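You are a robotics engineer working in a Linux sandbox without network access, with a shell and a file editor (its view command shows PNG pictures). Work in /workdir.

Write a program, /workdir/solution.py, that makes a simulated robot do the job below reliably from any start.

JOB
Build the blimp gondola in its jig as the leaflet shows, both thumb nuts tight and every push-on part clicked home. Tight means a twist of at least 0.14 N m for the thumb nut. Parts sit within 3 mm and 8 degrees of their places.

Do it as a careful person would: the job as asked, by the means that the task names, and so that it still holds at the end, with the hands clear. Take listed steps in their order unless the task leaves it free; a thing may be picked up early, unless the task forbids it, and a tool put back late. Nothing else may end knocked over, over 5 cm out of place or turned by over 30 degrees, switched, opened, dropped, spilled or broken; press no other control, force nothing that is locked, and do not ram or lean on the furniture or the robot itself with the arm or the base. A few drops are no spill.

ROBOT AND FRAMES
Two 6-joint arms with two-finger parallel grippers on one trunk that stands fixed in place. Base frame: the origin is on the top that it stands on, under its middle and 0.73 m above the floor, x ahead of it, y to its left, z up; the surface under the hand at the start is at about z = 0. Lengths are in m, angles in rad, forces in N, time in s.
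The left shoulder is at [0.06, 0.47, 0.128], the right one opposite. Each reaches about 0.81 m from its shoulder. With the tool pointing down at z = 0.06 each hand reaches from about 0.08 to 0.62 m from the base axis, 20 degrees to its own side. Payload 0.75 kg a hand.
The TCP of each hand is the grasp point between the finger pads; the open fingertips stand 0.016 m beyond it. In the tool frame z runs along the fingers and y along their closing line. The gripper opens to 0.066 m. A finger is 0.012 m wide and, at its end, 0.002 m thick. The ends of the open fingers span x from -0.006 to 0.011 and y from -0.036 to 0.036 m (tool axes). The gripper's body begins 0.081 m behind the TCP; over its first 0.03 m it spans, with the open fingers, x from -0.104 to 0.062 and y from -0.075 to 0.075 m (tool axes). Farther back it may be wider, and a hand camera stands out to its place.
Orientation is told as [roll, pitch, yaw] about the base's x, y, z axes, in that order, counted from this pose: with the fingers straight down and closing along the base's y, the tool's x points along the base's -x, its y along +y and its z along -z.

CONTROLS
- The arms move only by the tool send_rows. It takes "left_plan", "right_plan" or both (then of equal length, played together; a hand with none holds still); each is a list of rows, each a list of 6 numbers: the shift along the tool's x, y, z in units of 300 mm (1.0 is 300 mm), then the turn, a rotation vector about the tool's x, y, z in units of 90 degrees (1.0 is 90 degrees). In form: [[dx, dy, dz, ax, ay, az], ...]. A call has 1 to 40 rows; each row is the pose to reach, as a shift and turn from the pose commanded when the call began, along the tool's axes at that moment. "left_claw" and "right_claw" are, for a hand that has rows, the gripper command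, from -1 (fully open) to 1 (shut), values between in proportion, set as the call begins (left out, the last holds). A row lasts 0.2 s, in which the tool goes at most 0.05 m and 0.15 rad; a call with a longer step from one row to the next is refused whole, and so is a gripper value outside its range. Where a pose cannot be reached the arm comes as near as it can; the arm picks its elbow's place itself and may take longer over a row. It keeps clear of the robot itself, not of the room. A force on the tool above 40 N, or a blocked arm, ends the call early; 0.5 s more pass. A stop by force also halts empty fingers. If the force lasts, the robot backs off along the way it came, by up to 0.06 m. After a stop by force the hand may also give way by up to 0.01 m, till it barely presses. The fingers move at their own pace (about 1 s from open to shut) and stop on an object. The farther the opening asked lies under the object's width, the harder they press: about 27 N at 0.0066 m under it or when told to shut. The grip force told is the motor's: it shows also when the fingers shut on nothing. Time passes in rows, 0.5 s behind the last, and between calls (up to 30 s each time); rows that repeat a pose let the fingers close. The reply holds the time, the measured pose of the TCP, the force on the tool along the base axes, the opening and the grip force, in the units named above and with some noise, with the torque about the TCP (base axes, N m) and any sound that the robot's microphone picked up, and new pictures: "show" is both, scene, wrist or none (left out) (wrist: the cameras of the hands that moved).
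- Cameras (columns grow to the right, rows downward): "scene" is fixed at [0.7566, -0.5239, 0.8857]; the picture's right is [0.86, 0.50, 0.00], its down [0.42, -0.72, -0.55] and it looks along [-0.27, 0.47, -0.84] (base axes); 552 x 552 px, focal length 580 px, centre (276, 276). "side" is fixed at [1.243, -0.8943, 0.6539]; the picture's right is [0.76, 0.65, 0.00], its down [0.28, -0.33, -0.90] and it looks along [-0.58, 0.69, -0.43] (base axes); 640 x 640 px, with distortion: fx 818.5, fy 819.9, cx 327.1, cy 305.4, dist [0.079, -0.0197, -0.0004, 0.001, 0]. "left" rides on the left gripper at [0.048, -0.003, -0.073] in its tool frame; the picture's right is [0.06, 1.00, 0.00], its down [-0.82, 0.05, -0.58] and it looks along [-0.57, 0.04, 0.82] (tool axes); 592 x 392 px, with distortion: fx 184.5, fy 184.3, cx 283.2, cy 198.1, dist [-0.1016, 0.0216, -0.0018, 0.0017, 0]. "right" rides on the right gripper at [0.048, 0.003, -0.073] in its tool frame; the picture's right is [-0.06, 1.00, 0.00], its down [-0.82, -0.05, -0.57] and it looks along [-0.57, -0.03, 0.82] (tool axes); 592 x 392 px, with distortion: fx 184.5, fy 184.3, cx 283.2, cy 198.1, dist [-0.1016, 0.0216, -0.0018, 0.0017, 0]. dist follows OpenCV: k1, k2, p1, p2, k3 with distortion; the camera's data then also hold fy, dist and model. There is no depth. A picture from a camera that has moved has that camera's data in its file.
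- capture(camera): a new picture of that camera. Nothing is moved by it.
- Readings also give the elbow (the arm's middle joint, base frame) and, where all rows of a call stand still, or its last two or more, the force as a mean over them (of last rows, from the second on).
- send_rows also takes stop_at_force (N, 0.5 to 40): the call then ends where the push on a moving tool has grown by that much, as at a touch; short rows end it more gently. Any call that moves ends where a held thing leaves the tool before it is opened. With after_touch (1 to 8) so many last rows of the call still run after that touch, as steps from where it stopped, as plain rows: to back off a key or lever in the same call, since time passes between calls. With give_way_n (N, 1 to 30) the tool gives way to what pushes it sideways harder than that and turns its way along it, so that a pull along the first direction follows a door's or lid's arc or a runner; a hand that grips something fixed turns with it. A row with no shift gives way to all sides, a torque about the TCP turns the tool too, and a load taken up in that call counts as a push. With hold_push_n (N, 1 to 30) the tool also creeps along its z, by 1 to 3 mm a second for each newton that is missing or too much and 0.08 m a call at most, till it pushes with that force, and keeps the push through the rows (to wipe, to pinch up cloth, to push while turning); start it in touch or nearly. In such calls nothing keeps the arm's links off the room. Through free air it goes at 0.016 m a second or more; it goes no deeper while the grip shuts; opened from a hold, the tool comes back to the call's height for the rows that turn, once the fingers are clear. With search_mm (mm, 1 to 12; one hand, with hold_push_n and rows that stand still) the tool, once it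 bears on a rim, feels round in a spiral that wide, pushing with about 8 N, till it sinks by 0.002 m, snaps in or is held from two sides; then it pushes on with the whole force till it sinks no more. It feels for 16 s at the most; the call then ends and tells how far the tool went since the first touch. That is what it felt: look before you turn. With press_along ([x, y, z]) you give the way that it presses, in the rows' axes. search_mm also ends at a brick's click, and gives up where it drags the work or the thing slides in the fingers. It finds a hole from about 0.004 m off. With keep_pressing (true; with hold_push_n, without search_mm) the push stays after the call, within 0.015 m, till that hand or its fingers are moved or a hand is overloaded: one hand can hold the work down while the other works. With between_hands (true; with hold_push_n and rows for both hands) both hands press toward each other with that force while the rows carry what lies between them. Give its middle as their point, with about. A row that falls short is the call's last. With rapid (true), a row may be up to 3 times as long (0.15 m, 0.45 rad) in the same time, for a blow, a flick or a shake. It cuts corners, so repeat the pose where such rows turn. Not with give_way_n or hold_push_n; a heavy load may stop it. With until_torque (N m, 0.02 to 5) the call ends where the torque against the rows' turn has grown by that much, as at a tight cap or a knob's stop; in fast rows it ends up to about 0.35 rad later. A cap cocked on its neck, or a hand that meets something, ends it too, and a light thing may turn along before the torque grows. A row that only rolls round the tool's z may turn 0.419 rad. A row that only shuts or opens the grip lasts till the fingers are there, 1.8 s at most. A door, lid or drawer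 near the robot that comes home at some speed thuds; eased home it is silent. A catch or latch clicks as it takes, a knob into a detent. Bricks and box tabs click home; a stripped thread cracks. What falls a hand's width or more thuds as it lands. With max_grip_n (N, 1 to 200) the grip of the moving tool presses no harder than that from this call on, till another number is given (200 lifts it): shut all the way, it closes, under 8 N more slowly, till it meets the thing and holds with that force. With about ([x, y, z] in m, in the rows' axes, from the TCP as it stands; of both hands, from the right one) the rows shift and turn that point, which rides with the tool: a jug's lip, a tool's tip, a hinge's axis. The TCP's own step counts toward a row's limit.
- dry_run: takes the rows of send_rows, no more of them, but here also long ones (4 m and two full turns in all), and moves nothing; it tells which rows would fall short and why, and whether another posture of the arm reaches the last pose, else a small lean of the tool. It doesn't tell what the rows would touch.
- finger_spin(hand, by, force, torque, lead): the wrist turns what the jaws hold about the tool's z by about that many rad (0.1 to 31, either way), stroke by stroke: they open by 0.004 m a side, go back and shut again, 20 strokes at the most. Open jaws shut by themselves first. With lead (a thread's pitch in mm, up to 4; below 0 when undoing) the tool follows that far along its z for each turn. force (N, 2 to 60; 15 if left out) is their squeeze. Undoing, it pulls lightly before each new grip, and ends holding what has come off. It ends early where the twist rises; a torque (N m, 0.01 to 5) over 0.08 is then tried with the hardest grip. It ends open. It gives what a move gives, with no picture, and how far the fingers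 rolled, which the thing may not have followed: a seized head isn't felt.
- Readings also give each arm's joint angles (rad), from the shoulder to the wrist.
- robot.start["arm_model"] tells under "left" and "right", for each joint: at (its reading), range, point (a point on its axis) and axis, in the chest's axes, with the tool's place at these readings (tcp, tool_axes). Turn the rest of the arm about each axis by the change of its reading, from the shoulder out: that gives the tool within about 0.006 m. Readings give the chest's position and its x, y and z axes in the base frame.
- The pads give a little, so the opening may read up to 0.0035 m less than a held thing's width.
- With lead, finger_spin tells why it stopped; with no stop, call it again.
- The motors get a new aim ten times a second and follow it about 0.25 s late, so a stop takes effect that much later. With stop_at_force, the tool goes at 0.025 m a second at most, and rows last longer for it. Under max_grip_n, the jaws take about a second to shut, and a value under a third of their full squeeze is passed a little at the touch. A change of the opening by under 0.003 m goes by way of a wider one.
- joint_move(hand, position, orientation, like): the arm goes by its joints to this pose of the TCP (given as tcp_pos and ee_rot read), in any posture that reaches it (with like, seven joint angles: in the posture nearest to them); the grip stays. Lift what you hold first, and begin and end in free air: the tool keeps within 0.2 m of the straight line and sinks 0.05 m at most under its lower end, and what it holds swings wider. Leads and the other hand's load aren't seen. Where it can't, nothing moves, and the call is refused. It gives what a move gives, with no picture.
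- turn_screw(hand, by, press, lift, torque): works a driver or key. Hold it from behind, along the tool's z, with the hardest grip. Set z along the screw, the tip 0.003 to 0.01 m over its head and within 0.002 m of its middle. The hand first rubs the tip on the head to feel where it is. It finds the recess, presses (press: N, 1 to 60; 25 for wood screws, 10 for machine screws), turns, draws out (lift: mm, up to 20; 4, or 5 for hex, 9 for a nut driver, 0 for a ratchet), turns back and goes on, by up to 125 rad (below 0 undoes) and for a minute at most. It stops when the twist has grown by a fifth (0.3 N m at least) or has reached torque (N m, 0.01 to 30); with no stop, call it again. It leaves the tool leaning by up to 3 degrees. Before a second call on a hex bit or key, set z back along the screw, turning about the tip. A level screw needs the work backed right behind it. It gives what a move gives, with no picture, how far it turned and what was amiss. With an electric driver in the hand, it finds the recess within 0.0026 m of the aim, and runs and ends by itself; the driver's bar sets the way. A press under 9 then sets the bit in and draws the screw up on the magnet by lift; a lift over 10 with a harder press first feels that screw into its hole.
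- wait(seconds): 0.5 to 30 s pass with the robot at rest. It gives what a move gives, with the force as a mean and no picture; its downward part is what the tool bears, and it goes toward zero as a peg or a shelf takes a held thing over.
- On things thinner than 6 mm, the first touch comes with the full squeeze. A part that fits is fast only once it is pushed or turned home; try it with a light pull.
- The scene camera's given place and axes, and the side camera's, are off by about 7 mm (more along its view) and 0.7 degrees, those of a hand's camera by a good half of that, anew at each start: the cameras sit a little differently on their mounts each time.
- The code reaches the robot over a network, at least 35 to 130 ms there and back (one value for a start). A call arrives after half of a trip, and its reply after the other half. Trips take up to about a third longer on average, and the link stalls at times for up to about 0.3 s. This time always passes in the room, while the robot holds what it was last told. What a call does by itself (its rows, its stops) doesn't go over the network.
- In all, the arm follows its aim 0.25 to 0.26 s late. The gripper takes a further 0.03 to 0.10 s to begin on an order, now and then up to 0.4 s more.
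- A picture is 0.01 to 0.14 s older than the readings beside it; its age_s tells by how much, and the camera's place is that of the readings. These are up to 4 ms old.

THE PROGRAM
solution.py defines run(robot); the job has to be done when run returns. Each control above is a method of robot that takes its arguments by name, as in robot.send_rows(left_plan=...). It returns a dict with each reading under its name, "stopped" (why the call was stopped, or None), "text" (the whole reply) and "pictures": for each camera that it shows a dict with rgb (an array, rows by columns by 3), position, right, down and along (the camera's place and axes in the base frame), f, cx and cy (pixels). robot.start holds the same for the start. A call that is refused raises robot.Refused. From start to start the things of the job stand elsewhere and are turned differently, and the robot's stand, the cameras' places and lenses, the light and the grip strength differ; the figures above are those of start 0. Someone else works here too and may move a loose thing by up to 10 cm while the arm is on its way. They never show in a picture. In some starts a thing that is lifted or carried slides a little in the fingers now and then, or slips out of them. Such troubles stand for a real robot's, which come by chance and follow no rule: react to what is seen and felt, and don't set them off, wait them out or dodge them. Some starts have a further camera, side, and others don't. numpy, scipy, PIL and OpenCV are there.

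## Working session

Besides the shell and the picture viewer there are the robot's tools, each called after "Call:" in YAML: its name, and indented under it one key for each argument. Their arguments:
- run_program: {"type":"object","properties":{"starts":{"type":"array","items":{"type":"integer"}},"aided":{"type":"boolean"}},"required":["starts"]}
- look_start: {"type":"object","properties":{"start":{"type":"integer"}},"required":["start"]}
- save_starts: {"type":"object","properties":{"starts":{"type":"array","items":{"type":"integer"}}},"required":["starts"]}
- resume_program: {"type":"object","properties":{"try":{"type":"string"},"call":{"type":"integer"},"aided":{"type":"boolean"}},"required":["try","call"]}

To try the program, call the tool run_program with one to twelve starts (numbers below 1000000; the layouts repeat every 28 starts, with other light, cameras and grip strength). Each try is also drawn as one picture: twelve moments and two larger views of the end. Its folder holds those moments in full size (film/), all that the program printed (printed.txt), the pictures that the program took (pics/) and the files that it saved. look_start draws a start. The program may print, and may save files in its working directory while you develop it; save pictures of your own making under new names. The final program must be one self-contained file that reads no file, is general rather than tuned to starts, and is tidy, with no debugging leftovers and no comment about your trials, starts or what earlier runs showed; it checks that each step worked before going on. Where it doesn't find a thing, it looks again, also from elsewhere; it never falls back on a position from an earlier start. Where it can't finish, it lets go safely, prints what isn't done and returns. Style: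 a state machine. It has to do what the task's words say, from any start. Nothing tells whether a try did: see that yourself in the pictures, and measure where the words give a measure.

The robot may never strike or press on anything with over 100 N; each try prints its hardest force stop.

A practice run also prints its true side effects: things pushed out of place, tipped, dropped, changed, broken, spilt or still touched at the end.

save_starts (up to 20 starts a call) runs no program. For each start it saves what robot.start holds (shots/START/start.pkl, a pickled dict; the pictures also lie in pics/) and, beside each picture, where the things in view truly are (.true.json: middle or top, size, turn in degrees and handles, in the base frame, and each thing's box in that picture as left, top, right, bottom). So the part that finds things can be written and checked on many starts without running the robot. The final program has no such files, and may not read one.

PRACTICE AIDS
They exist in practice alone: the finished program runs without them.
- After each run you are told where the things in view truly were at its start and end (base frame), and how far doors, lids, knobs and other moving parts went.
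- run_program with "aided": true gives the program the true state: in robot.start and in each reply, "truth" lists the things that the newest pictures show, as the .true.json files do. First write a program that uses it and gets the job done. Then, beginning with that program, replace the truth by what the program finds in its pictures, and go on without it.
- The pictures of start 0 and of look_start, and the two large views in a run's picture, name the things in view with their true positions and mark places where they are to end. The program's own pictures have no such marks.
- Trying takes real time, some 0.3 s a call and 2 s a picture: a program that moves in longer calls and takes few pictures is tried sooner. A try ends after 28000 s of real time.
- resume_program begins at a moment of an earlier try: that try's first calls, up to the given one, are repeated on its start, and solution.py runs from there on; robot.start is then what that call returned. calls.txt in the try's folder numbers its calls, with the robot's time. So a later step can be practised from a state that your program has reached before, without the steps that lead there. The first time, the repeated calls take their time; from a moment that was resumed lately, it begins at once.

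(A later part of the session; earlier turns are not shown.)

```bash
cd /workdir; cat src/d_vision.py src/g_world.py
```

```text
def tint(rgb):
    """Brightness and two colour ratios on a log scale, so that differences don't depend on the light."""
    r, g, b = np.moveaxis(np.log(np.asarray(rgb, np.float32) + 12), -1, 0)
    return np.stack([(r + g + b) * (0.55 / 3), r - g, b - g], -1)


PALETTE = list(COLOURS)
TINTS = tint([COLOURS[name] for name in PALETTE])


class View:
    """One picture with its lens."""

    def __init__(self, picture):
        self.rgb = np.asarray(picture["rgb"], np.float32)
        self.size = np.array(self.rgb.shape[1::-1])
        self.focal = np.array([picture["f"], picture.get("fy", picture["f"])], float)
        self.middle = np.array([picture["cx"], picture["cy"]], float) - 0.5
        self.dist = np.array(picture.get("dist", np.zeros(5)), float)
        u, _, vt = np.linalg.svd(np.array([picture["right"], picture["down"], picture["along"]], float).T)
        self.told = frame(u @ vt, picture["position"])
        self.softened, self.off_mat = {}, None

    def project(self, camera, points):
        local = (points - camera[:3, 3]) @ camera[:3, :3]
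        depth = np.maximum(local[..., 2], 1e-4)
        x, y = local[..., 0] / depth, local[..., 1] / depth
        k1, k2, p1, p2, k3 = self.dist
        r2 = np.minimum(x * x + y * y, 9.0 if self.focal[0] < 300 else 1.0)
        gain = 1 + r2 * (k1 + r2 * (k2 + r2 * k3))
        return np.stack([x * gain + 2 * p1 * x * y + p2 * (r2 + 2 * x * x),
                         y * gain + 2 * p2 * x * y + p1 * (r2 + 2 * y * y)], -1) * self.focal + self.middle

    def slopes(self, camera, points):
        """Pixels, and pixels per metre along each base axis."""
        pixels = self.project(camera, points[:, None] + np.vstack([np.zeros(3), np.eye(3) * 1e-5]))
        return pixels[:, 0], (pixels[:, 1:] - pixels[:, :1]) / 1e-5

    def rays(self, camera, pixels):
        lens = np.array([[self.focal[0], 0, self.middle[0]], [0, self.focal[1], self.middle[1]], [0, 0, 1]])
        plain = cv2.undistortPointsIter(np.asarray(pixels, float).reshape(-1, 1, 2), lens, self.dist,
                                        None, None, (3, 40, 1e-6)).reshape(-1, 2)
        return unit(np.c_[plain, np.ones(len(plain))] @ camera[:3, :3].T)

    def inside(self, pixels, margin=0):
        return ((pixels >= margin) & (pixels <= self.size - 1 - margin)).all(-1)

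    def tints(self, blur):
        if blur not in self.softened:
            self.softened[blur] = tint(cv2.GaussianBlur(self.rgb, (0, 0), blur))
        return self.softened[blur]


def sample(image, pixels):
    """Values of an image at a two-dimensional array of pixel places."""
    return cv2.remap(image, pixels.astype(np.float32), None, cv2.INTER_LINEAR, borderMode=cv2.BORDER_REPLICATE)


def cast(bodies, eye, rays):
    """Distance, normal, colour and body of what each ray meets first; the table is body -1."""
    depth = np.where(rays[:, 2] < -1e-3, -eye[2] / np.minimum(rays[:, 2], -1e-3), 9.0)
    normal = np.tile(UP, (len(rays), 1))
    colour, owner = np.zeros(len(rays), int), np.full(len(rays), -1)

    def toward(centre, radius, directions):
        along = directions @ centre
        return np.flatnonzero((centre @ centre - along * along < radius * radius) & (along > -radius))

    for index, (shape, pose) in enumerate(bodies):
        near = toward(apply(pose, shape.centre) - eye, shape.radius, rays)
        if not len(near):
            continue
        origin, local = (eye - pose[:3, 3]) @ pose[:3, :3], rays[near] @ pose[:3, :3]
        for solid in shape.solids:
            some = toward(solid.centre - origin, solid.radius, local)
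            if len(some):
                reach, facing = solid.hit(origin, local[some])
                first = reach < depth[near[some]]
                rows = near[some[first]]
                depth[rows], normal[rows] = reach[first], facing[first] @ pose[:3, :3].T
                colour[rows], owner[rows] = PALETTE.index(solid.colour), index
    return depth, normal, colour, owner


class Edges:
    """Points on the edges that some of the bodies should show in a view, with the contrast to expect."""

    def __init__(self, view, camera, bodies, wanted, spacing=4.0, gap=1.2):
        eye = camera[:3, 3]
        rows = [np.zeros((0, 11))]
        for index in wanted:
            shape, pose = bodies[index]
            some = shape.outline((eye - pose[:3, 3]) @ pose[:3, :3])
            rows.append(np.c_[np.full(len(some), index), some, shape.points[some],
                              apply(pose, shape.points[some]), shape.tangents[some] @ pose[:3, :3].T])
        rows = np.vstack(rows)
        rows = rows[view.inside(view.project(camera, rows[:, 5:8]), 5)]
        pixels, slopes = view.slopes(camera, rows[:, 5:8])
        along = unit(np.einsum("nij,ni->nj", slopes, rows[:, 8:]))
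        across = np.c_[-along[:, 1], along[:, 0]]
        sight = rows[:, 5:8] - eye
        aside = unit(np.cross(rows[:, 8:], sight))
        aside *= (gap / (np.einsum("nij,ni,nj->n", slopes, aside, across) + 1e-9))[:, None]
        cell = np.c_[np.floor(pixels / spacing), np.floor(np.arctan2(*along.T) % np.pi / 0.8), rows[:, 0],
                     np.floor(np.linalg.norm(sight, axis=1) / 0.02)]
        keep = np.unique(cell @ [1, 1e3, 1e6, 1e7, 1e9], return_index=True)[1]
        depth = cast(bodies, eye, unit(sight[keep]))[0]
        keep = keep[depth > np.linalg.norm(sight[keep], axis=1) - 0.0007]
        both = cast(bodies, eye, unit(np.vstack([sight[keep] - aside[keep], sight[keep] + aside[keep]])))
        depth, normal, colour, owner = (values.reshape(2, len(keep), *values.shape[1:]) for values in both)
        step = np.abs(np.einsum("ni,ni->n", normal[0], unit(sight[keep] + aside[keep]) * depth[1][:, None]
                                - unit(sight[keep] - aside[keep]) * depth[0][:, None]))
        real = (colour[0] != colour[1]) | ((normal[0] * normal[1]).sum(1) < 0.85) | (step > 0.002)
        real &= (owner == rows[keep, 0]).any(0) & (colour != PALETTE.index("unknown")).all(0)
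        keep = keep[real]
        self.body, self.number = rows[keep, 0].astype(int), rows[keep, 1].astype(int)
        self.local, self.pixels, self.across = rows[keep, 2:5], pixels[keep], across[keep]
        self.colours = colour[:, real].T
        self.contrast = TINTS[self.colours[:, 1]] - TINTS[self.colours[:, 0]]
        self.clear = (np.linalg.norm(self.contrast, axis=1) > 0.2) & (self.colours != PALETTE.index("steel")).all(1)

    def __len__(self):
        return len(self.body)

    def places(self, poses):
        """The points in the base frame, given the pose of each body."""
        poses = np.asarray(poses)[self.body]
        return np.einsum("nij,nj->ni", poses[:, :3, :3], self.local) + poses[:, :3, 3]


def likeness(change, contrast):
    """1 where a change of tint is the expected one, 0 where there is none, below 0 where it is reversed."""
    return 2 * (change * contrast).sum(-1) / ((change ** 2).sum(-1) + (contrast ** 2).sum(-1) + 1e-6)


def agreement(view, edges, pixels, blur, rows):
    """How well the picture shows the expected contrast at each of several sets of pixel places."""
    image, reach = view.tints(blur), edges.across[rows] * (0.8 + blur)
    return likeness(sample(image, pixels + reach) - sample(image, pixels - reach), edges.contrast[rows])


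def find_edges(view, edges, pixels, reach, rows=slice(None)):
    """Offset across each edge at which the picture shows it, and how surely (0 to 1)."""
    steps = np.arange(-reach - 2, reach + 2.01, 0.5)
    across = edges.across[rows, None]
    line, along = pixels[:, None] + steps[:, None] * across, across[..., ::-1] * [1, -1]
    profile = sum(sample(view.rgb, line + k * along) for k in (-1.0, 0.0, 1.0)) / 3
    tints = tint(profile)
    change = tints[:, 8:] - tints[:, :-8]
    size = (change ** 2).sum(-1)
    quality = np.where(edges.clear[rows, None], np.maximum(likeness(change, edges.contrast[rows, None]), 0),
                       0.5 * size / (size + 0.01))
    rise = unit(profile[:, 8:] - profile[:, :-8])
    rate = profile[:, 3:] - profile[:, :-3]
    rate = (rate[:, 1:] + rate[:, :-1]) / 2
    before, at, after = (np.einsum("nsc,nsc->ns", rate[:, k:k + rise.shape[1]], rise) for k in (1, 2, 3))
    offsets = steps[4:-4] + 0.25 * np.clip((before - after) / np.minimum(before - 2 * at + after, -1e-9), -1, 1)
    crisp = np.linalg.norm(profile[:, 6:-2] - profile[:, 2:-6], axis=-1)
    quality = quality * ((at >= before) & (at > after)) * crisp ** 2 / (crisp ** 2 + 64)
    best = (quality * np.exp(-0.7 * (offsets / reach) ** 2)).argmax(1)
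    each = np.arange(len(best))
    return offsets[each, best], quality[each, best]
OFFSETS, FLEX, BASE, WANDER, MOUNT = slice(0, 6), slice(6, 9), slice(9, 15), slice(15, 21), slice(21, 27)
ARM_DOUBT = np.r_[0.012, 0.015, 0.015, 0.035, 0.035, 0.04, 0.01, 0.015, 0.03, [0.004] * 3, 0.005, 0.005, 0.003,
                  [0.0015] * 3, [0.0004] * 3, [0.005] * 3, [0.003] * 3]
SCENE_DOUBT = np.r_[[0.012] * 3, [0.01] * 3]
MODEL_DOUBT = np.r_[[0.001] * 3, [0.00012] * 3]


def base_shift(hand, errors):
    return nudged(frame(None, SHOULDERS[hand]), errors[BASE]) @ frame(None, -SHOULDERS[hand])


def corrected(hand, joints, read, errors):
    """Where a tool truly is that reads like this."""
    elbow, wrist, tool = links(hand, joints)
    out = np.array([np.cos(joints[0]), np.sin(joints[0]), 0])
    levers = np.array([wrist - SHOULDERS[hand], wrist - elbow, tool[:3, 3] - wrist]) @ out
    bent = joints + errors[OFFSETS]
    bent[[1, 2, 4]] += errors[FLEX] * levers
    return nudged(base_shift(hand, errors) @ forward(hand, bent) @ inverse(tool) @ read, errors[WANDER])


def carried(offset):
    """Turns a twist about one point into the same motion about a point this far from it."""
    matrix = np.eye(6)
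    matrix[3:, :3] = np.cross(offset, np.eye(3))
    return matrix


def settle(view, edges, rows, places, rates, camera, pivot, doubt, twist):
    """Lets a guessed twist of one thing settle on the edges near by: its merit, the twist, and what the edges tell."""
    prior = np.linalg.inv(doubt)
    for reach in (3.0, 2.0):
        start = twist
        pixels = view.project(camera, places + np.cross(start[:3], places - pivot) + start[3:])
        offsets, quality = find_edges(view, edges, pixels, reach, rows)
        for scale in (reach / 2, 0.7):
            weights = quality / (1 + ((offsets - rates @ (twist - start)) / scale) ** 2) ** 2
            weighted = rates.T * weights * min(1.0, 60 / len(rows))
            twist = np.linalg.solve(prior + weighted @ rates, weighted @ (offsets + rates @ start))
    return weights.mean() - 0.004 * twist @ prior @ twist, twist, weighted @ rates


class Thing:
    """A thing on the table, in the gondola or in a hand; in a hand its pose counts from the tool."""

    def __init__(self, kind, pose=None):
        self.kind, self.shape = kind, SHAPES[kind]
        self.pose, self.hand, self.fitted = pose, None, False


class World:
    """A Kalman filter over the errors of arms and cameras and the poses of all things, fed by edges in pictures."""

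    def __init__(self, start):
        self.reading = start
        self.errors = {"left": np.zeros(27), "right": np.zeros(27), "scene": np.zeros(6)}
        self.slots = {"left": slice(0, 27), "right": slice(27, 54), "scene": slice(54, 60)}
        self.covariance = np.diag(np.r_[ARM_DOUBT, ARM_DOUBT, SCENE_DOUBT] ** 2)
        self.things, self.leaflet = [], None

    def note(self, reply):
        """Takes in new readings; the small error that no model explains is forgotten as an arm moves on."""
        for hand in HANDS:
            kept = np.exp(-np.linalg.norm(joints_in(reply, hand) - joints_in(self.reading, hand)))
            rows = np.arange(len(self.covariance))[self.slots[hand]][WANDER]
            self.errors[hand][WANDER] *= kept
            self.covariance[rows] *= kept
            self.covariance[:, rows] *= kept
            self.covariance[rows, rows] += (1 - kept ** 2) * ARM_DOUBT[WANDER] ** 2
        self.reading = reply

    def put(self, thing, pose, doubt, hand=None, link=np.zeros((6, 0))):
        """Gives a thing a new pose; the link tells how it moves with the other entries of the filter."""
        if thing not in self.slots:
            self.slots[thing] = slice(len(self.covariance), len(self.covariance) + 6)
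            self.covariance = np.pad(self.covariance, (0, 6))
        if thing not in self.things:
            self.things.append(thing)
        slot, link = self.slots[thing], np.pad(link, ((0, 0), (0, len(self.covariance) - link.shape[1])))
        shared = link @ self.covariance
        self.covariance[slot], self.covariance[:, slot] = shared, shared.T
        self.covariance[slot, slot] = shared @ link.T + doubt
        thing.pose, thing.hand = pose, hand

    def put_on(self, thing, pose, doubt, base):
        link = np.zeros((6, len(self.covariance)))
        link[:, self.slots[base]] = carried(pose[:3, 3] - base.pose[:3, 3])
        self.put(thing, pose, doubt, link=link)

    def forget(self, thing):
        slot = self.slots.pop(thing)
        self.things.remove(thing)
        self.covariance = np.delete(np.delete(self.covariance, slot, 0), slot, 1)
        self.slots = {key: rows if rows.start < slot.start else slice(rows.start - 6, rows.stop - 6)
                      for key, rows in self.slots.items()}

    def at(self, reading):
        """The world as it is known now, with the arms as they stood at an earlier reading."""
        earlier = copy.copy(self)
        earlier.reading = reading
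        return earlier

    def spot(self, thing, pose, source, view):
        """Puts a thing on the table where a camera saw it, so that it shares that camera's error."""
        camera, of_camera = self.sensitivity(source, lambda change: self.camera(source, view, change))
        sight, turns = pose[:3, 3] - camera[:3, 3], period(thing.kind) > 0
        level = np.diag([0.0, 0, turns, 1, 1, 1])
        level[3:, 5] -= sight / sight[2]
        self.put(thing, pose, flat_doubt(0.003, 0.06 * turns), link=level @ carried(sight) @ of_camera)

    def loosen(self, things, doubt):
        """Allows for these things having moved as one, about the origin of the first."""
        link = np.zeros((len(self.covariance), 6))
        for thing in things:
            link[self.slots[thing]] = carried(thing.pose[:3, 3] - things[0].pose[:3, 3])
        self.covariance += link @ doubt @ link.T

    def belief(self):
        return copy.deepcopy(self.errors), self.covariance.copy(), [thing.pose for thing in self.things]

    def believe(self, belief):
        self.errors, self.covariance = copy.deepcopy(belief[0]), belief[1].copy()
        for thing, pose in zip(self.things, belief[2]):
            thing.pose = pose

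    def tool(self, hand, change=0.0):
        return corrected(hand, joints_in(self.reading, hand), tool_in(self.reading, hand), self.errors[hand] + change)

    def camera(self, source, view, change=0.0):
        errors = self.errors[source] + change
        if source == "scene":
            return nudged(view.told, errors)
        return self.tool(source, change) @ nudged(inverse(tool_in(self.reading, source)) @ view.told, errors[MOUNT])

    def where(self, thing):
        return thing.pose if thing.hand is None else self.tool(thing.hand) @ thing.pose

    def joints_for(self, hand, poses):
        """The joint readings at which the tool truly has these poses."""
        return solve(hand, inverse(base_shift(hand, self.errors[hand])) @ poses) - self.errors[hand][OFFSETS]

    def screens(self, source):
        """What else hides things from a camera: the leaflet and a hand's own fingers."""
        bodies = [] if self.leaflet is None else [(SHAPES["leaflet"], self.leaflet)]
        if source in HANDS:
            tool, half = self.tool(source), self.reading[source + "_grip_width"] / 2
            bodies += [(shape, tool @ frame(None, (0, side * half, 0))) for shape, side in zip(FINGERS, SIDES)]
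        return bodies

    def bodies(self, source, without=None):
        return [(thing.shape, self.where(thing)) for thing in self.things if thing is not without] + self.screens(source)

    def sensitivity(self, source, pose_at):
        """How a pose turns and shifts with each entry of the filter."""
        matrix, steps = np.zeros((6, len(self.covariance))), np.eye(len(self.errors[source])) * 1e-5
        pose = pose_at(0.0)
        matrix[:, self.slots[source]] = np.transpose([twist_between(pose, pose_at(step)) for step in steps]) / 1e-5
        return pose, matrix

    def relations(self, source, view):
        """For each thing, how it seems to move before the camera with each entry of the filter."""
        camera, of_camera = self.sensitivity(source, lambda change: self.camera(source, view, change))
        matrices = []
        for thing in self.things:
            origin = self.where(thing)[:3, 3]
            matrix = -carried(origin - camera[:3, 3]) @ of_camera
            if thing.hand is None:
                matrix[:, self.slots[thing]] += np.eye(6)
            else:
                tool, of_tool = self.sensitivity(thing.hand, lambda change: self.tool(thing.hand, change))
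                matrix += carried(origin - tool[:3, 3]) @ of_tool
                matrix[:, self.slots[thing]] += np.kron(np.eye(2), tool[:3, :3])
            matrices.append(matrix)
        return matrices

    def advance(self, change):
        for source in self.errors:
            self.errors[source] += change[self.slots[source]]
        for thing in self.things:
            thing.pose = nudged(thing.pose, change[self.slots[thing]])

    def edges(self, source, view):
        """The expected edges, their places, and how far each moves across itself with a twist of its thing."""
        camera, bodies = self.camera(source, view), self.bodies(source)
        edges = Edges(view, camera, bodies, range(len(self.things)), spacing=3.0 if source == "scene" else 4.0)
        poses = np.array([pose for _, pose in bodies])
        points = edges.places(poses)
        across = np.einsum("nij,nj->ni", view.slopes(camera, points)[1], edges.across)
        return edges, points, np.c_[np.cross(points - poses[edges.body, :3, 3], across), across]

    def align(self, source, view, relations):
        """Searches widely for each thing whose place in the picture is unsure, the largest first."""
        camera, (edges, points, rates) = self.camera(source, view), self.edges(source, view)
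        change, covariance = np.zeros(len(self.covariance)), self.covariance
        counts = np.bincount(edges.body[edges.clear], minlength=len(self.things))
        for index in np.argsort(-counts)[:np.count_nonzero(counts >= 8)]:
            rows, relation = np.flatnonzero(edges.body == index), relations[index]
            rows = rows[::1 + len(rows) // 400]
            doubt, pose = relation @ covariance @ relation.T, self.where(self.things[index])
            if np.einsum("ni,ij,nj->", rates[rows], doubt, rates[rows]) > 0.5 * len(rows):
                moved, clear = nudged(pose, relation @ change), edges.clear[rows]
                places, pivot = apply(moved @ inverse(pose), points[rows]), moved[:3, 3]
                guesses = [np.zeros(6)] + [best_twist(view, edges, rows[clear], places[clear], camera, pivot, wide * doubt, 500)[0]
                                           for wide in (1.0, 4.0)]
                score, twist, information = max((settle(view, edges, rows, places, rates[rows], camera, pivot, doubt, guess)
                                                 for guess in guesses), key=lambda fit: fit[0])
                if score > 0.15:
                    gain = covariance @ relation.T @ np.linalg.inv(np.eye(6) + information @ doubt)
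                    change = change + gain @ (information + np.linalg.inv(doubt)) @ twist
                    covariance = covariance - gain @ information @ relation @ covariance
        return change

    def observe(self, source, view, suspects=()):
        """Takes in a picture; where a group of suspects fits it badly, tries whether it has moved further than expected."""
        def merit(scores, things):
            return np.mean([scores[thing] for thing in things if thing in scores] or [0.0])

        before = self.belief()
        scores = self.correct(source, view)
        for things, doubt in suspects:
            if merit(scores, things) < 0.33 and any(thing in scores for thing in things):
                plain = self.belief()
                self.believe(before)
                self.loosen(things, doubt)
                loose, other = self.belief(), self.correct(source, view)
                if merit(other, things) > 1.2 * merit(scores, things) + 0.08:
                    trace("moved more", things[0].kind, merit(scores, things), merit(other, things))
                    before, scores = loose, other
                else:
                    self.believe(plain)
        return scores

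    def correct(self, source, view):
        """Corrects everything by one picture and tells how well each thing in it agrees with its expected edges."""
        relations = self.relations(source, view)
        total = self.align(source, view, relations)
        self.advance(total)
        unity, scores = np.eye(len(total)), {}
        for reach in (3.0, 2.0):
            edges, _, rates = self.edges(source, view)
            if not len(edges):
                return {}
            offsets, quality = find_edges(view, edges, edges.pixels, reach)
            groups = {index: np.flatnonzero(edges.body == index) for index in np.unique(edges.body)}
            step = np.zeros(len(total))
            for scale in (reach / 2, reach / 3, 0.6):
                information, pull, scores = np.zeros_like(unity), np.zeros(len(total)), {}
                for index, rows in groups.items():
                    thing, relation, clear = self.things[index], relations[index], edges.clear[rows]
                    weights = quality[rows] / (1 + ((offsets[rows] - rates[rows] @ (relation @ step)) / scale) ** 2) ** 2
                    if clear.sum() >= 8:
                        scores[thing] = weights[clear].mean()
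                    if scores.get(thing, weights.mean() * 2) > 0.15:
                        weighted = rates[rows].T * weights / 0.5 ** 2
                        soften = np.linalg.inv(np.eye(6) + weighted @ rates[rows] * MODEL_DOUBT ** 2)
                        information += relation.T @ (soften @ weighted @ rates[rows]) @ relation
                        pull += relation.T @ (soften @ weighted @ offsets[rows])
                system = unity + self.covariance @ information
                step = np.linalg.solve(system, self.covariance @ pull - total)
            self.advance(step)
            total += step
        covariance = np.linalg.solve(system, self.covariance)
        self.covariance = (covariance + covariance.T) / 2
        return scores
```

```bash
cd /workdir; cat src/f_finding.py; cat dev/tp.py dev/tw.py dev/tail.py dev/mk.py dev/build.py dev/lg.sh
```

```text
CONTRASTS = TINTS - TINTS[0]
TURNS = {"slug": 0, "spacer": 0, "nut": 0, "duct": 0, "red pod": 0, "green pod": 0, "battery": np.pi, "gyro": np.pi,
         "radio": np.pi, "black propeller": np.pi, "orange propeller": np.pi}
RANDOM = np.random.default_rng(0)


def period(kind):
    """The turn after which a thing looks the same again; 0 for a round one."""
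    return TURNS.get(kind, 2 * np.pi)


def on_grid(view, camera, height, cell):
    """A grid over the table at a height: its places, their pixels, and which are in the picture."""
    places = np.dstack(np.meshgrid(np.arange(0.18, 0.8, cell), np.arange(-0.62, 0.66, cell), height))
    pixels = view.project(camera, places)
    sight = places - camera[:3, 3]
    far = np.linalg.norm(sight, axis=2)
    return places, pixels, view.inside(pixels, 2) & (sight @ camera[:3, 2] > 0.45 * far) & (far < view.focal[0] / 380)


def off_mat(view, camera):
    """How each pixel's tint differs from that of the mat round about it."""
    if view.off_mat is None:
        tints = view.tints(0.5)
        _, pixels, seen = on_grid(view, camera, 0.0, 0.01)
        hues = sample(tints, pixels)[seen][:, 1:]
        hue = TINTS[0, 1:]
        for spread in (0.15, 0.1, 0.08):
            hue = np.average(hues, 0, np.exp(-((hues - hue) ** 2).sum(1) / spread ** 2) + 1e-9)
        weight = np.exp(-((tints[..., 1:] - hue) ** 2).sum(2, keepdims=True) / 0.1 ** 2).astype(np.float32) + 1e-9
        weighted = np.dstack([tints * weight, weight])
        local = cv2.GaussianBlur(weighted, (0, 0), 7) + 0.02 * weighted.mean((0, 1))
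        view.off_mat = tints - local[..., :3] / local[..., 3:]
    return view.off_mat


def foreign(differences):
    """Near 1 for pixels that are not mat, near 0 for the mat and its shadows."""
    size = (differences ** 2) @ np.float32([0.15, 1, 1])
    return size ** 2 / (size ** 2 + 0.2 ** 4)


def covered(view, camera, bodies):
    """The pixels that the bodies take up."""
    mask = np.zeros(view.rgb.shape[:2], np.uint8)
    for shape, pose in bodies:
        for solid in shape.solids:
            corners = apply(pose, solid.corners)
            if ((corners - camera[:3, 3]) @ camera[:3, 2] > 0.01).all():
                cv2.fillConvexPoly(mask, cv2.convexHull(np.round(view.project(camera, corners)).astype(np.int32)), 1)
    return mask


def grown(mask, radius):
    size = 2 * int(radius) + 1
    return cv2.dilate(mask, cv2.getStructuringElement(cv2.MORPH_ELLIPSE, (size, size)))


def plan_view(shape, yaw, cell):
    """The contrast to the mat that a thing shows from above, its footprint, and a band of mat round it."""
    fine, blur = cell / 2, 0.3 * np.median(shape.points[:, 2]) + 0.004
    half = int((np.linalg.norm(shape.points[:, :2], axis=1).max() + blur) / cell) + 4
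    colours = np.zeros((4 * half + 2,) * 2, np.uint8)
    for solid in sorted(shape.solids, key=lambda solid: solid.corners[:, 2].max()):
        corners = np.round((solid.corners @ rot_z(yaw).T)[:, :2] / fine + 2 * half + 0.5).astype(np.int32)
        cv2.fillConvexPoly(colours, cv2.convexHull(corners), PALETTE.index(solid.colour))
    footprint = np.float32(colours > 0)
    band = grown(footprint, blur / fine + 6) - grown(footprint, blur / fine)
    return [cv2.resize(image, None, fx=0.5, fy=0.5, interpolation=cv2.INTER_AREA)
            for image in (CONTRASTS[colours], footprint, band)]


def candidates(view, camera, kind, known, count):
    """Places on the table that look like a thing, leaving out the pixels that are known."""
    shape = SHAPES[kind]
    cell = 0.003 if shape.radius < 0.05 else 0.006
    places, pixels, seen = on_grid(view, camera, 0.7 * np.median(shape.points[:, 2]) + 0.002, cell)
    if not seen.any():
        return []
    x, y, width, height = cv2.boundingRect(seen.astype(np.uint8))
    places, pixels, seen = (grid[y:y + height, x:x + width] for grid in (places, pixels, seen))
    image = sample(off_mat(view, camera) * (1 - known[..., None]), pixels) * seen[..., None]
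    power, other = (image ** 2).sum(2), foreign(image)
    yaws = np.arange(0, max(period(kind), 1e-3), min(np.pi / 4, 3 * cell / shape.radius))
    scores = []
    for yaw in yaws:
        contrast, footprint, band = plan_view(shape, yaw, cell)
        product = sum(cv2.filter2D(image[..., k], -1, contrast[..., k]) for k in range(3))
        alike = 2 * product / (cv2.filter2D(power, -1, footprint) + (contrast ** 2).sum())
        apart = cv2.filter2D(other, -1, footprint / footprint.sum() - 1.5 * band / band.sum())
        scores.append(0.3 * alike + 0.8 * apart if kind == "duct" else alike + 0.3 * apart)
    best, which = np.max(scores, 0), np.argmax(scores, 0)
    peaks = (best == grown(best, 5)) & (best > max(0.3, 0.5 * best.max())) & seen
    order = np.argsort(-best[peaks])[:count]
    return [flat(x, y, yaws[k]) for (x, y, _), k in zip(places[peaks][order], which[peaks][order])]


def best_twist(view, edges, rows, points, camera, pivot, covariance, tries):
    """The twist about the pivot, drawn from the covariance, that lays some edge points best on the picture."""
    pixels, slopes = view.slopes(camera, points)
    flow = np.concatenate([np.cross((points - pivot)[:, :, None], slopes, axis=1), slopes], 1)
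    mean, spread, score = np.zeros(6), covariance, 0.0
    for share in (1.0, 0.5, 0.3, 0.2):
        wobble = np.sqrt(np.einsum("nik,ij,njk->", flow, spread, flow) / len(rows))
        twists = RANDOM.multivariate_normal(mean, spread, int(tries * share), check_valid="ignore")
        twists[0] = mean
        blur = 0.6 if wobble < 3 else 1.2 if wobble < 6 else 2.5 if wobble < 12 else 4.0
        scores = agreement(view, edges, pixels + np.tensordot(twists, flow, (1, 1)), blur, rows).mean(1)
        elite = twists[np.argsort(-scores)[:10]]
        mean, spread, score = elite[0], 0.7 * np.cov(elite.T) + 0.05 * spread, scores.max()
    return mean, score


def flat_doubt(shift, yaw):
    """Covariance of a thing that stands on a level surface."""
    return np.diag([1e-4, 1e-4, yaw, shift, shift, 2e-5]) ** 2


def colour_fit(view, camera, body, others):
    """How well the pixels where a body should show have its colours."""
    spots = np.argwhere(covered(view, camera, [body]))[:, ::-1]
    spots = spots[::max(1, len(spots) // 300)]
    if not len(spots):
        return 0.0
    _, _, colour, owner = cast([body] + others, camera[:3, 3], view.rays(camera, spots))
    fits = likeness(off_mat(view, camera)[spots[:, 1], spots[:, 0]], CONTRASTS[colour])[owner == 0]
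    return fits.mean() if len(fits) else 0.0


def crowding(view, camera, body, known):
    """The share of the pixels just outside a body that are neither mat nor known."""
    mask = covered(view, camera, [body])
    band = (grown(mask, 5) > grown(mask, 2)) & (known == 0)
    return foreign(off_mat(view, camera)[band]).mean() if band.any() else 0.0


def in_line(camera, shape, pose, bodies):
    """The bodies that may show before or behind a thing."""
    sight = unit(pose[:3, 3] - camera[:3, 3])
    return [(other, place) for other, place in bodies
            if np.linalg.norm(np.cross(apply(place, other.centre) - camera[:3, 3], sight)) < other.radius + 2 * shape.radius]


def match(view, camera, kind, pose, others, known, shift=0.005):
    """The pose near a guess at which a standing thing fits the picture best, and how well (0 to 1)."""
    shape = SHAPES[kind]
    others = in_line(camera, shape, pose, others)

    def refined(guess, scale):
        edges = Edges(view, camera, [(shape, guess)] + others, [0], spacing=3 if shape.radius < 0.05 else 6)
        rows = np.flatnonzero(edges.clear)
        if len(rows) < 6:
            return 0.0, guess
        doubt = flat_doubt(shift * scale, scale * min(0.25, shift / shape.radius) * (period(kind) > 0))
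        twist, score = best_twist(view, edges, rows, edges.places([guess])[rows], camera, guess[:3, 3], doubt, 200)
        return score, nudged(guess, twist * [0, 0, 1, 1, 1, 0])

    def rated(score, guess):
        return (score + colour_fit(view, camera, (shape, guess), others)) / 2, guess

    first, pose = refined(pose, 1.0)
    if first < 0.15:
        return 0.0, pose
    step = np.pi if shape.radius > 0.05 else np.pi / 4
    turned = [refined(pose @ flat(0, 0, yaw), 0.7) for yaw in np.arange(step, period(kind) - 0.1, step)]
    likely = sorted([(first, pose)] + turned, key=lambda pair: -pair[0])[:3]
    score, pose = max((rated(*refined(guess, 0.3)) for _, guess in likely), key=lambda pair: pair[0])
    return score - 0.6 * crowding(view, camera, (shape, pose), known), pose


def discover(view, camera, kinds, bodies):
    """Finds things of these kinds among the known bodies: a list of score, kind and pose."""
    found, kinds, bodies = [], list(kinds), list(bodies)
    for smallest, least in ((0.07, 0.45), (0.0, 0.62), (0.0, 0.4)):
        known = grown(covered(view, camera, bodies), 1)
        offers = [(*match(view, camera, kind, pose, bodies, known), kind)
                  for kind in sorted(set(kinds)) if SHAPES[kind].radius > smallest
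                  for pose in candidates(view, camera, kind, known, kinds.count(kind) + 3)]
        for score, pose, kind in sorted(offers, key=lambda offer: -offer[0]):
            mask = covered(view, camera, [(SHAPES[kind], pose)]) > 0
            if score > least and kind in kinds and known[mask].mean() < 0.5:
                found.append((score, kind, pose))
                kinds.remove(kind)
                bodies.append((SHAPES[kind], pose))
                known[mask] = 1
    return found


def find_leaflet(view, camera):
    """The pose of the leaflet's lower edge: paper behind it, mat before it and beyond its ends."""
    along = np.linspace(-0.205, 0.205, 21)
    paper = [(-0.485 * z, y, z) for z in (0.008, 0.04) for y in np.r_[along, 3 * [-0.205, 0.205]]]
    mat = [(x, y, 0) for x in (0.008, 0.02) for y in along] + [(0, s * y, 0) for s in SIDES for y in np.linspace(0.22, 0.25, 6)]
    points, signs = np.array(paper + mat), np.r_[np.ones(len(paper)), -np.ones(len(mat))]
    other = cv2.GaussianBlur(foreign(off_mat(view, camera)), (0, 0), 1.5) - 0.5
    places = RANDOM.uniform([0.15, -0.3, -0.7], [0.5, 0.35, 0.7], (20000, 3))
    for spread in (1.0, 0.5, 0.25, 0.1, 0.0):
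        c, s = np.cos(places[:, 2:]), np.sin(places[:, 2:])
        pixels = view.project(camera, np.dstack([places[:, :1] + c * points[:, 0] - s * points[:, 1],
                                                 places[:, 1:2] + s * points[:, 0] + c * points[:, 1],
                                                 0 * c + points[:, 2]]))
        scores = (sample(other, pixels) * view.inside(pixels) * signs).mean(1)
        places = places[np.argsort(-scores)[:20]].repeat(50, 0) + RANDOM.normal(0, [0.006, 0.03, 0.04], (1000, 3)) * spread
    return 2 * scores.max(), flat(*places[0])
from sv import *
import time,sys,resource
LAY=pickle.load(open('lay.pkl','rb'))
def mm(x,y,z,yaw=0): return flat(x*MM,y*MM,yaw,z*MM)
STEPS=[('hull',mm(0,0,0),2*np.pi),('battery',mm(-24,0,20),np.pi),('slug',mm(66,13,16),0),('slug',mm(66,-13,16),0),('spacer',mm(-66,0,30),0),('spacer',mm(18,0,30),0),
('boom',mm(40,0,22),2*np.pi),('board',mm(-24,0,46),2*np.pi),('nut',mm(-66,0,48),0),('nut',mm(18,0,48),0),('fin',mm(-99,0,24),2*np.pi),('camera',mm(94,0,18),2*np.pi),
('gyro',mm(-38,0,48),np.pi),('radio',mm(-10,0,48),np.pi),('green pod',mm(40,-100,34),0),('red pod',mm(40,100,34),0),('duct',mm(40,-100,48),0),('duct',mm(40,100,48),0),('black propeller',mm(40,-100,65.5),0),('orange propeller',mm(40,100,65.5),0)]
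for s in [int(a) for a in sys.argv[1:]]:
    L,lf,cam=LAY[s];st=pickle.load(open(f'../shots/{s}/start.pkl','rb'));W=World(st);W.leaflet=lf
    for k,P in L:
        if k=='fin in stand':
            W.put(Thing('stand'),P,np.eye(6));W.put(Thing('fin'),raised(P,.018),np.eye(6))
        else: W.put(Thing(k),P,np.eye(6))
    J=[t for t in W.things if t.kind=='jig'][0].pose;H=raised(J,.008);cl=np.zeros(MAP_SIZE,np.int16);mat=np.ones(MAP_SIZE,bool);mat[:,730:]=False;mat[:150]=False
    out=[];t0=time.time()
    for k,rel,sp in STEPS:
        c=[t for t in W.things if t.kind==k and not t.fitted]
        if not c: out.append(k[:7]+':none');continue
        t=c[0];others=[(o.shape,o.pose) for o in W.things if o is not t];sp2=Space(others,lf,cl,max(o.pose[1,3] for o in W.things))
        cost,mv=plan_moves(W,(sp2,sp2),t,H@rel,sp,mat)
        if cost>4.5 or len(mv)>2: out.append(f"{k[:7]}:{cost:.1f} "+'>'.join(m.hand[0]+'%d'%round(np.degrees(tilt_of(m.grasp.tool@frame(TOOL_DOWN)))) for m in mv))
        t.pose=H@rel;t.fitted=True
    print(s,round(time.time()-t0),' | '.join(out),flush=True)
print(resource.getrusage(0).ru_maxrss/1e3)
from lk import *
exec(open('tp.py').read().split('for s in [int')[0].split('\n',1)[1])
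def setup(s,kind,n=0):
    L,lf,cam=LAY[s];st=pickle.load(open(f'../shots/{s}/start.pkl','rb'));W=World(st);W.leaflet=lf
    for k,P in L:
        if k=='fin in stand':
            W.put(Thing('stand'),P,np.eye(6));W.put(Thing('fin'),raised(P,.018),np.eye(6))
        else: W.put(Thing(k),P,np.eye(6))
    H=raised(th(W,'jig').pose,.008);cl=np.zeros(MAP_SIZE,np.int16)
    for k,rel,sp in STEPS:
        c=[t for t in W.things if t.kind==k and not t.fitted]
        if not c: continue
        t=c[0]
        if k==kind:
            if n==0: return W,Space([(o.shape,o.pose) for o in W.things if o is not t],lf,cl,max(o.pose[1,3] for o in W.things)),t,H@rel,sp
            n-=1
        t.pose=H@rel;t.fitted=True
if __name__=='__main__':
  for a in sys.argv[1:]:
    s,k,n=(a.split(':')+[0])[:3];W,sp,t,goal,spc=setup(int(s),k,int(n));print('==',a,t.pose[:2,3]*1e3,round(np.degrees(yaw_of(t.pose))),'leaflet',W.leaflet[:2,3]*1e3,round(np.degrees(yaw_of(W.leaflet))))
    for P in(t.pose,goal):
        c=grasp_costs(W,sp,grasps_of(k),[P],period(k))[0][0];print('costs',c.min(1),np.isfinite(c).sum(1));why(W,sp,k,P,period(k),2)
import os,re
trace=note
START=int(re.search(r'start(\d+)',os.getcwd()).group(1))
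def main(robot):
    until=UNTIL
    if robot.start['time_s']>0:
        n,call,until=RESUME[START]
        job,name=harness.load('/workdir/runs/%03d_start%d/ck/%04d.pkl'%(n,START,call),robot);harness.N[0]=call
        fresh=Job(robot)
        for k,v in vars(fresh).items(): vars(job).setdefault(k,v)
        for h in HANDS:
            for k,v in vars(fresh.arms[h]).items(): vars(job.arms[h]).setdefault(k,v)
        state=getattr(job,name);job.world.note(robot.start)
        job.steps=STEPS[len(STEPS)-len(job.steps):]
    else: job=Job(robot);state=job.survey
    if 'SETUP' in globals(): state=SETUP(job) or state
    while state is not None:
        harness.dump((job,state.__name__),'ck/%04d.pkl'%harness.N[0]) if not os.path.exists('ck/%04d.pkl'%harness.N[0]) else None
        if state.__name__=='choose' and job.steps and job.steps[0].name==until: break
        note('>',state.__name__);state=job.advance(state) if hasattr(job,'advance') else state()
# mk.py [start:try:call[:until]]... [until=NAME] [extra.py]
import sys,build
build.make();a=sys.argv[1:]
ex=open(a.pop()).read() if a and a[-1].endswith('.py') else ''
until=next((x[6:] for x in a if x.startswith('until=')),None)
res={int(p[0]):(int(p[1]),int(p[2]),p[3] if len(p)>3 else until) for p in (x.split(':') for x in a if ':' in x)}
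open('/workdir/solution.py','w').write(build.text()+"\n\nimport sys;sys.path.insert(0,'/workdir/dev')\nimport harness\nfrom harness import note\n"+f"UNTIL={until!r};RESUME={res!r}\n"+open('/workdir/dev/tail.py').read()+ex+"\nrun=harness.wrap(globals(),main)\n")
import glob,sys
HEAD=open('/workdir/src/_head.py').read()
def raw(): return HEAD+''.join('\n\n'+open(f).read() for f in sorted(glob.glob('/workdir/src/[a-z]_*.py')))
def text(): return raw()+'\n\ndef trace(*words): pass\n'
def final(): return ''.join(l for l in raw().splitlines(True) if not l.strip().startswith('trace(') and not l.rstrip().endswith('# dev'))
def make(): open('/workdir/dev/core.py','w').write(text())
if __name__=='__main__':
    make()
    if sys.argv[1:]==['final']: open('/workdir/solution.py','w').write(final())
#!/bin/bash
# lg.sh run  : terse log
awk '!/send_rows|look |joint_move|capture/ || /heard|STOP|leant|search/' /workdir/runs/$1*/log.txt | grep -v "] > " | sed 's/; the commanded pose is now the measured one//g' | cut -c1-${2:-170}
```

```bash
cd /workdir; cat dev/lk.py dev/harness.py dev/sv.py; ls runs; ls shots | tr '\n' ' '
```

```text
from sv import *
import core,harness,glob,sys,json
harness.G.update(vars(core))
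def looks(run): return sorted(glob.glob(glob.glob(f'/workdir/runs/{run}*')[0]+'/looks/*.pkl')) if not run[-1].isdigit() or True else None
def R(n,s): return f'/workdir/runs/{n:03d}_start{s}'
def look(n,s,call,obs=True):
    W,src,pic=harness.load(glob.glob(R(n,s)+f'/looks/{call:04d}_*')[0]);v=View(pic);sc=W.observe(src,v) if obs else None
    return W,src,v,sc
def crop(W,src,v,at,w=50,k=4,raw=False):
    cam=W.camera(src,v);p=v.project(cam,np.asarray(at)[None])[0];b=W.bodies(src)
    return draw(v,cam,b,[] if raw else range(len(W.things)),k,(*p,w))
def th(W,kind,i=0): return [t for t in W.things if t.kind==kind][i]
def mid(W,t): return apply(W.where(t),t.shape.centre)
def ck(n,s,call=None):
    fs=sorted(glob.glob(R(n,s)+'/ck/*.pkl'));return harness.load(fs[-1] if call is None else R(n,s)+f'/ck/{call:04d}.pkl')[0]
def why(W,space,kind,pose,spacing,top=6):
    out=[]
    for h in HANDS:
        for g in grasps_of(kind):
            for e in equivalents(spacing):
                T=pose@e@g.tool;q=W.joints_for(h,T);q2=W.joints_for(h,raised(T,HOVER))
                if within_limits(q) and within_limits(q2):
                    P,G=hand_points(g.opening);X=apply(T,P);c=np.clip(map_cells(X),0,np.array(MAP_SIZE[::-1])-1)
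                    m=(X[:,2]-HEADROOM[G])/MM-space.layers[G,c[:,1],c[:,0]];i=m.argmin()
                    out.append((m[i],h,g.hold[:4],round(np.degrees(g.lean)),round(np.degrees(yaw_of(e))),P[i]*1e3 if i<len(P) else 'arm',X[i]*1e3,q))
    print(len(out),'reachable',sum(o[0]>0 for o in out),'free')
    for o in sorted(out,key=lambda o:-o[0])[:top]: print(round(o[0],1),*o[1:])
"""dev only: logs calls and looks"""
import pickle,time,copyreg,sys,os,io,resource,traceback,numpy as np,cv2
np.set_printoptions(precision=2,suppress=True,linewidth=200)
G={};N=[0];T=[0.]
def note(*a):
    with open('log.txt','a') as f: print(f'[{N[0]} {T[0]:.0f}s]',*a,file=f)
class P(pickle.Pickler):
    def persistent_id(s,o):
        if type(o).__name__=='Shape': return ('shape',next(k for k,v in G['SHAPES'].items() if v is o))
        if type(o).__name__=='Rob': return ('robot',)
        if isinstance(o,type) and G.get(o.__name__) is o and o.__name__!='Rotation': return ('cls',o.__name__)
        if isinstance(o,np.ndarray) and o.ndim==3 and o.dtype==np.uint8 and o.shape[2]==3: return ('png',cv2.imencode('.png',o)[1].tobytes())
        if isinstance(o,np.ndarray) and o.size>5e5:
            import zlib;return ('z',zlib.compress(o.tobytes(),1),str(o.dtype),o.shape)
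class U(pickle.Unpickler):
    robot=None
    def persistent_load(s,p):
        if p[0]=='shape': return G['SHAPES'][p[1]]
        if p[0]=='robot': return s.robot
        if p[0]=='cls': return G[p[1]]
        if p[0]=='z':
            import zlib;return np.frombuffer(zlib.decompress(p[1]),p[2]).reshape(p[3]).copy()
        return cv2.imdecode(np.frombuffer(p[1],np.uint8),1)
def dump(o,fn):
    os.makedirs(os.path.dirname(fn) or '.',exist_ok=True)
    with open(fn,'wb') as f: P(f).dump(o)
def load(fn,robot=None):
    u=U(open(fn,'rb'));u.robot=robot;return u.load()
STD=('time_s','chest','left_','right_','left j','right j')
class Rob:
    def __init__(s,r): s.r=r;s.start=r.start;s.Refused=r.Refused
    def __getattr__(s,k):
        f=getattr(s.r,k)
        def g(**a):
            r=f(**a);N[0]+=1;T[0]=r.get('time_s',T[0])
            h=a.get('hand') or ('left' if 'left_plan' in a else 'right' if 'right_plan' in a else None)
            ex=[l for l in r['text'].split('\n') if l.strip() and not l.startswith(STD) and 'picture' not in l[:30]]
            o={x:(len(v) if x.endswith('plan') else round(v,3) if isinstance(v,float) else v) for x,v in a.items() if x not in('position','orientation','like','press_along','hand')}
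            note('   ',k,' '.join(f'{x}={v}' for x,v in o.items()),*([np.array(r[h+'_tcp_pos'])*1e3,'F',r.get(h+'_mean force',r[h+'_wrist_force']),'w',round(r[h+'_grip_width']*1e3,1),r[h+'_grasp_force']] if h else []),*(['STOP',r['stopped']] if r.get('stopped') else []),*ex)
            return r
        return g
def wrap(g,main=None):
    G.update(g);W=g['World'];ob=W.observe
    def observe(s,source,view,suspects=()):
        rd=s.reading;s.reading={k:v for k,v in rd.items() if k!='pictures'}
        pic=dict(rgb=view.rgb.astype(np.uint8),f=view.focal[0],fy=view.focal[1],cx=view.middle[0]+.5,cy=view.middle[1]+.5,dist=view.dist,right=view.told[:3,0],down=view.told[:3,1],along=view.told[:3,2],position=view.told[:3,3])
        dump((s,source,pic),f'looks/{N[0]:04d}_{source}.pkl');s.reading=rd
        c0=s.camera(source,view);sc=ob(s,source,view,suspects);c=s.camera(source,view);j=g['twist_between'](c0,c)
        near=sorted(sc,key=lambda t:np.linalg.norm(s.where(t)[:3,3]-c[:3,3]))
        note('  look',source,'jump %.2fdeg %.1fmm'%(np.degrees(np.linalg.norm(j[:3])),np.linalg.norm(j[3:])*1e3),' '.join(f'{t.kind[:7]}:{sc[t]:.2f}' for t in near[:9]))
        return sc
    W.observe=observe;run=main or g['run']
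    def wrapped(robot):
        try: run(Rob(robot))
        except Exception: note(traceback.format_exc());print(traceback.format_exc()[-1500:])
        print('calls',N[0],'t',T[0],'cpu',round(time.process_time()),'MB',round(resource.getrusage(0).ru_maxrss/1e3))
    return wrapped
from core import *
import pickle
np.set_printoptions(precision=2,suppress=True,linewidth=200)
def draw(view,cam,bodies,wanted=None,k=2,box=None,spacing=3):
    e=Edges(view,cam,bodies,range(len(bodies)) if wanted is None else wanted,spacing)
    im=view.rgb.astype(np.uint8);o=np.zeros(2)
    if box is not None:
        x,y,w=[int(v) for v in box];im=cv2.copyMakeBorder(im,400,400,400,400,0)[y-w+400:y+w+400,x-w+400:x+w+400];o=np.array([x-w,y-w])
    im=cv2.resize(im,None,fx=k,fy=k,interpolation=cv2.INTER_CUBIC)
    for p,c in zip(e.pixels,e.clear):
        cv2.circle(im,tuple(int(v) for v in np.round(((p-o+.5)*k-.5)*8)),8,(255,0,255) if c else (0,255,255),-1,cv2.LINE_AA,3)
    return im
def save(fn,T,cols):
    T=list(T)
    while len(T)%cols: T.append(T[0]*0)
    cv2.imwrite(fn,np.vstack([np.hstack(T[i:i+cols]) for i in range(0,len(T),cols)])[...,::-1])
def rows6(view,cam,X,across,pivot):
    px,sl=view.slopes(cam,X);a=np.einsum('nij,nj->ni',sl,across);return px,np.c_[np.cross(X-pivot,a),a]
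rng=np.random.default_rng(0)
def coarse(view,cam,bodies,wanted,sig):
    sig=np.array(sig,float);piv=cam[:3,3]+cam[:3,2]*0.085
    for blur,n in((4,1500),(2.5,500),(1.5,300)):
        e=Edges(view,cam,bodies,wanted,5,1.5);r=np.flatnonzero(e.clear)
        if len(r)<10: return cam
        X=e.places([b[1] for b in bodies])[r];px,sl=view.slopes(cam,X);piv=cam[:3,3]+cam[:3,2]*0.085
        J=np.concatenate([np.cross((X-piv)[:,:,None],sl,axis=1),sl],1)
        m=np.zeros(6);C=np.diag(sig**2)
        for it in range(3):
            x=rng.multivariate_normal(m,C,n//(1+it));x[0]=m
            s=agreement(view,e,px-np.einsum('kj,nji->kni',x,J),blur,r).mean(1)
            el=x[np.argsort(-s)[:15]];m=el[:6].mean(0);C=np.cov(el.T)*1.2+np.diag((sig*.1)**2)
        cam=frame(None,piv+m[3:])@frame(turn(m[:3]))@frame(None,-piv)@cam;sig=sig*.4
    return cam
def fine(view,cam,bodies,wanted,reaches=(4,2.5,2)):
    for reach in reaches:
        e=Edges(view,cam,bodies,wanted);X=e.places([b[1] for b in bodies])
        px,G=rows6(view,cam,X,e.across,cam[:3,3]);off,q=find_edges(view,e,px,reach);x=np.zeros(6);G=-G
        for sc in(reach/2,reach/3,.6,.5):
            r=off-G@x;w=q/(1+(r/sc)**2)**2
            H=(G.T*w)@G+np.diag([1/.05**2]*3+[1/.005**2]*3);x=np.linalg.solve(H,(G.T*w)@off)
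        cam=nudged(cam,x)
    return cam,w.sum()/len(w),len(w),np.sqrt(np.diag(np.linalg.inv(H)))
def survey():
    L=pickle.load(open('/workdir/runs/006_start2/log.pkl','rb'))
    return [dict(i=i,tag=tag,h=list(r['pictures'])[0],pic=list(r['pictures'].values())[0],r={k:v for k,v in r.items() if k!='pictures'}) for i,(tag,cmd,r) in enumerate(L) if r['pictures']]
def findobj(views,shape,pose,others,sig=(.008,.008,3.),spin=True):
    """grid search of one upright object in several calibrated views"""
    best=[]
    for yaw in (yaw_of(pose)+np.arange(0,2*np.pi,np.pi/18) if spin else [yaw_of(pose)]):
        P=flat(*pose[:2,3],yaw,pose[2,3]);g=np.arange(-sig[0],sig[0]+1e-4,.0012);D=np.array([(a,b,0) for a in g for b in g]);s=0
        for v,cam in views:
            e=Edges(v,cam,[(shape,P)]+others,[0]);r=np.flatnonzero(e.clear)
            if len(r)<5: continue
            px,sl=v.slopes(cam,e.places([P])[r]);s=s+agreement(v,e,px+np.einsum('kj,nji->kni',D,sl),1.2,r).mean(1)
        best.append((s.max()/len(views),shifted(P,D[s.argmax()])))
    return max(best,key=lambda t:t[0])
def toolpose(r,h): return frame(Rotation.from_euler('xyz',r[h+'_ee_rot']).as_matrix()@TOOL_DOWN,r[h+'_tcp_pos'])
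def fingers(d,cam,v,off=(0,0,0)):
    h=d['h']
    if h=='scene': return []
    T=cam@inverse(v.told)@toolpose(d['r'],h);w=d['r'][h+'_grip_width']/2
    return [(F,T@frame(None,np.array([0,s*w,0])+off)) for F,s in zip(FINGERS,SIDES)]
003_start2
004_start0
005_start0
006_start2
007_start2
007_start3
007_start4
008_start2
008_start3
009_start3
010_start0
010_start1
010_start2
010_start21
010_start5
010_start7
011_start0
011_start5
012_start11
013_start11
014_start0
014_start5
015_start0
016_start0
017_start0
017_start5
018_start0
019_start0
019_start21
019_start9
020_start9
021_start0
022_start21
0 1 10 11 12 13 14 15 16 17 18 19 2 20 21 22 23 24 25 26 27 3 4 5 6 7 8 9 
```

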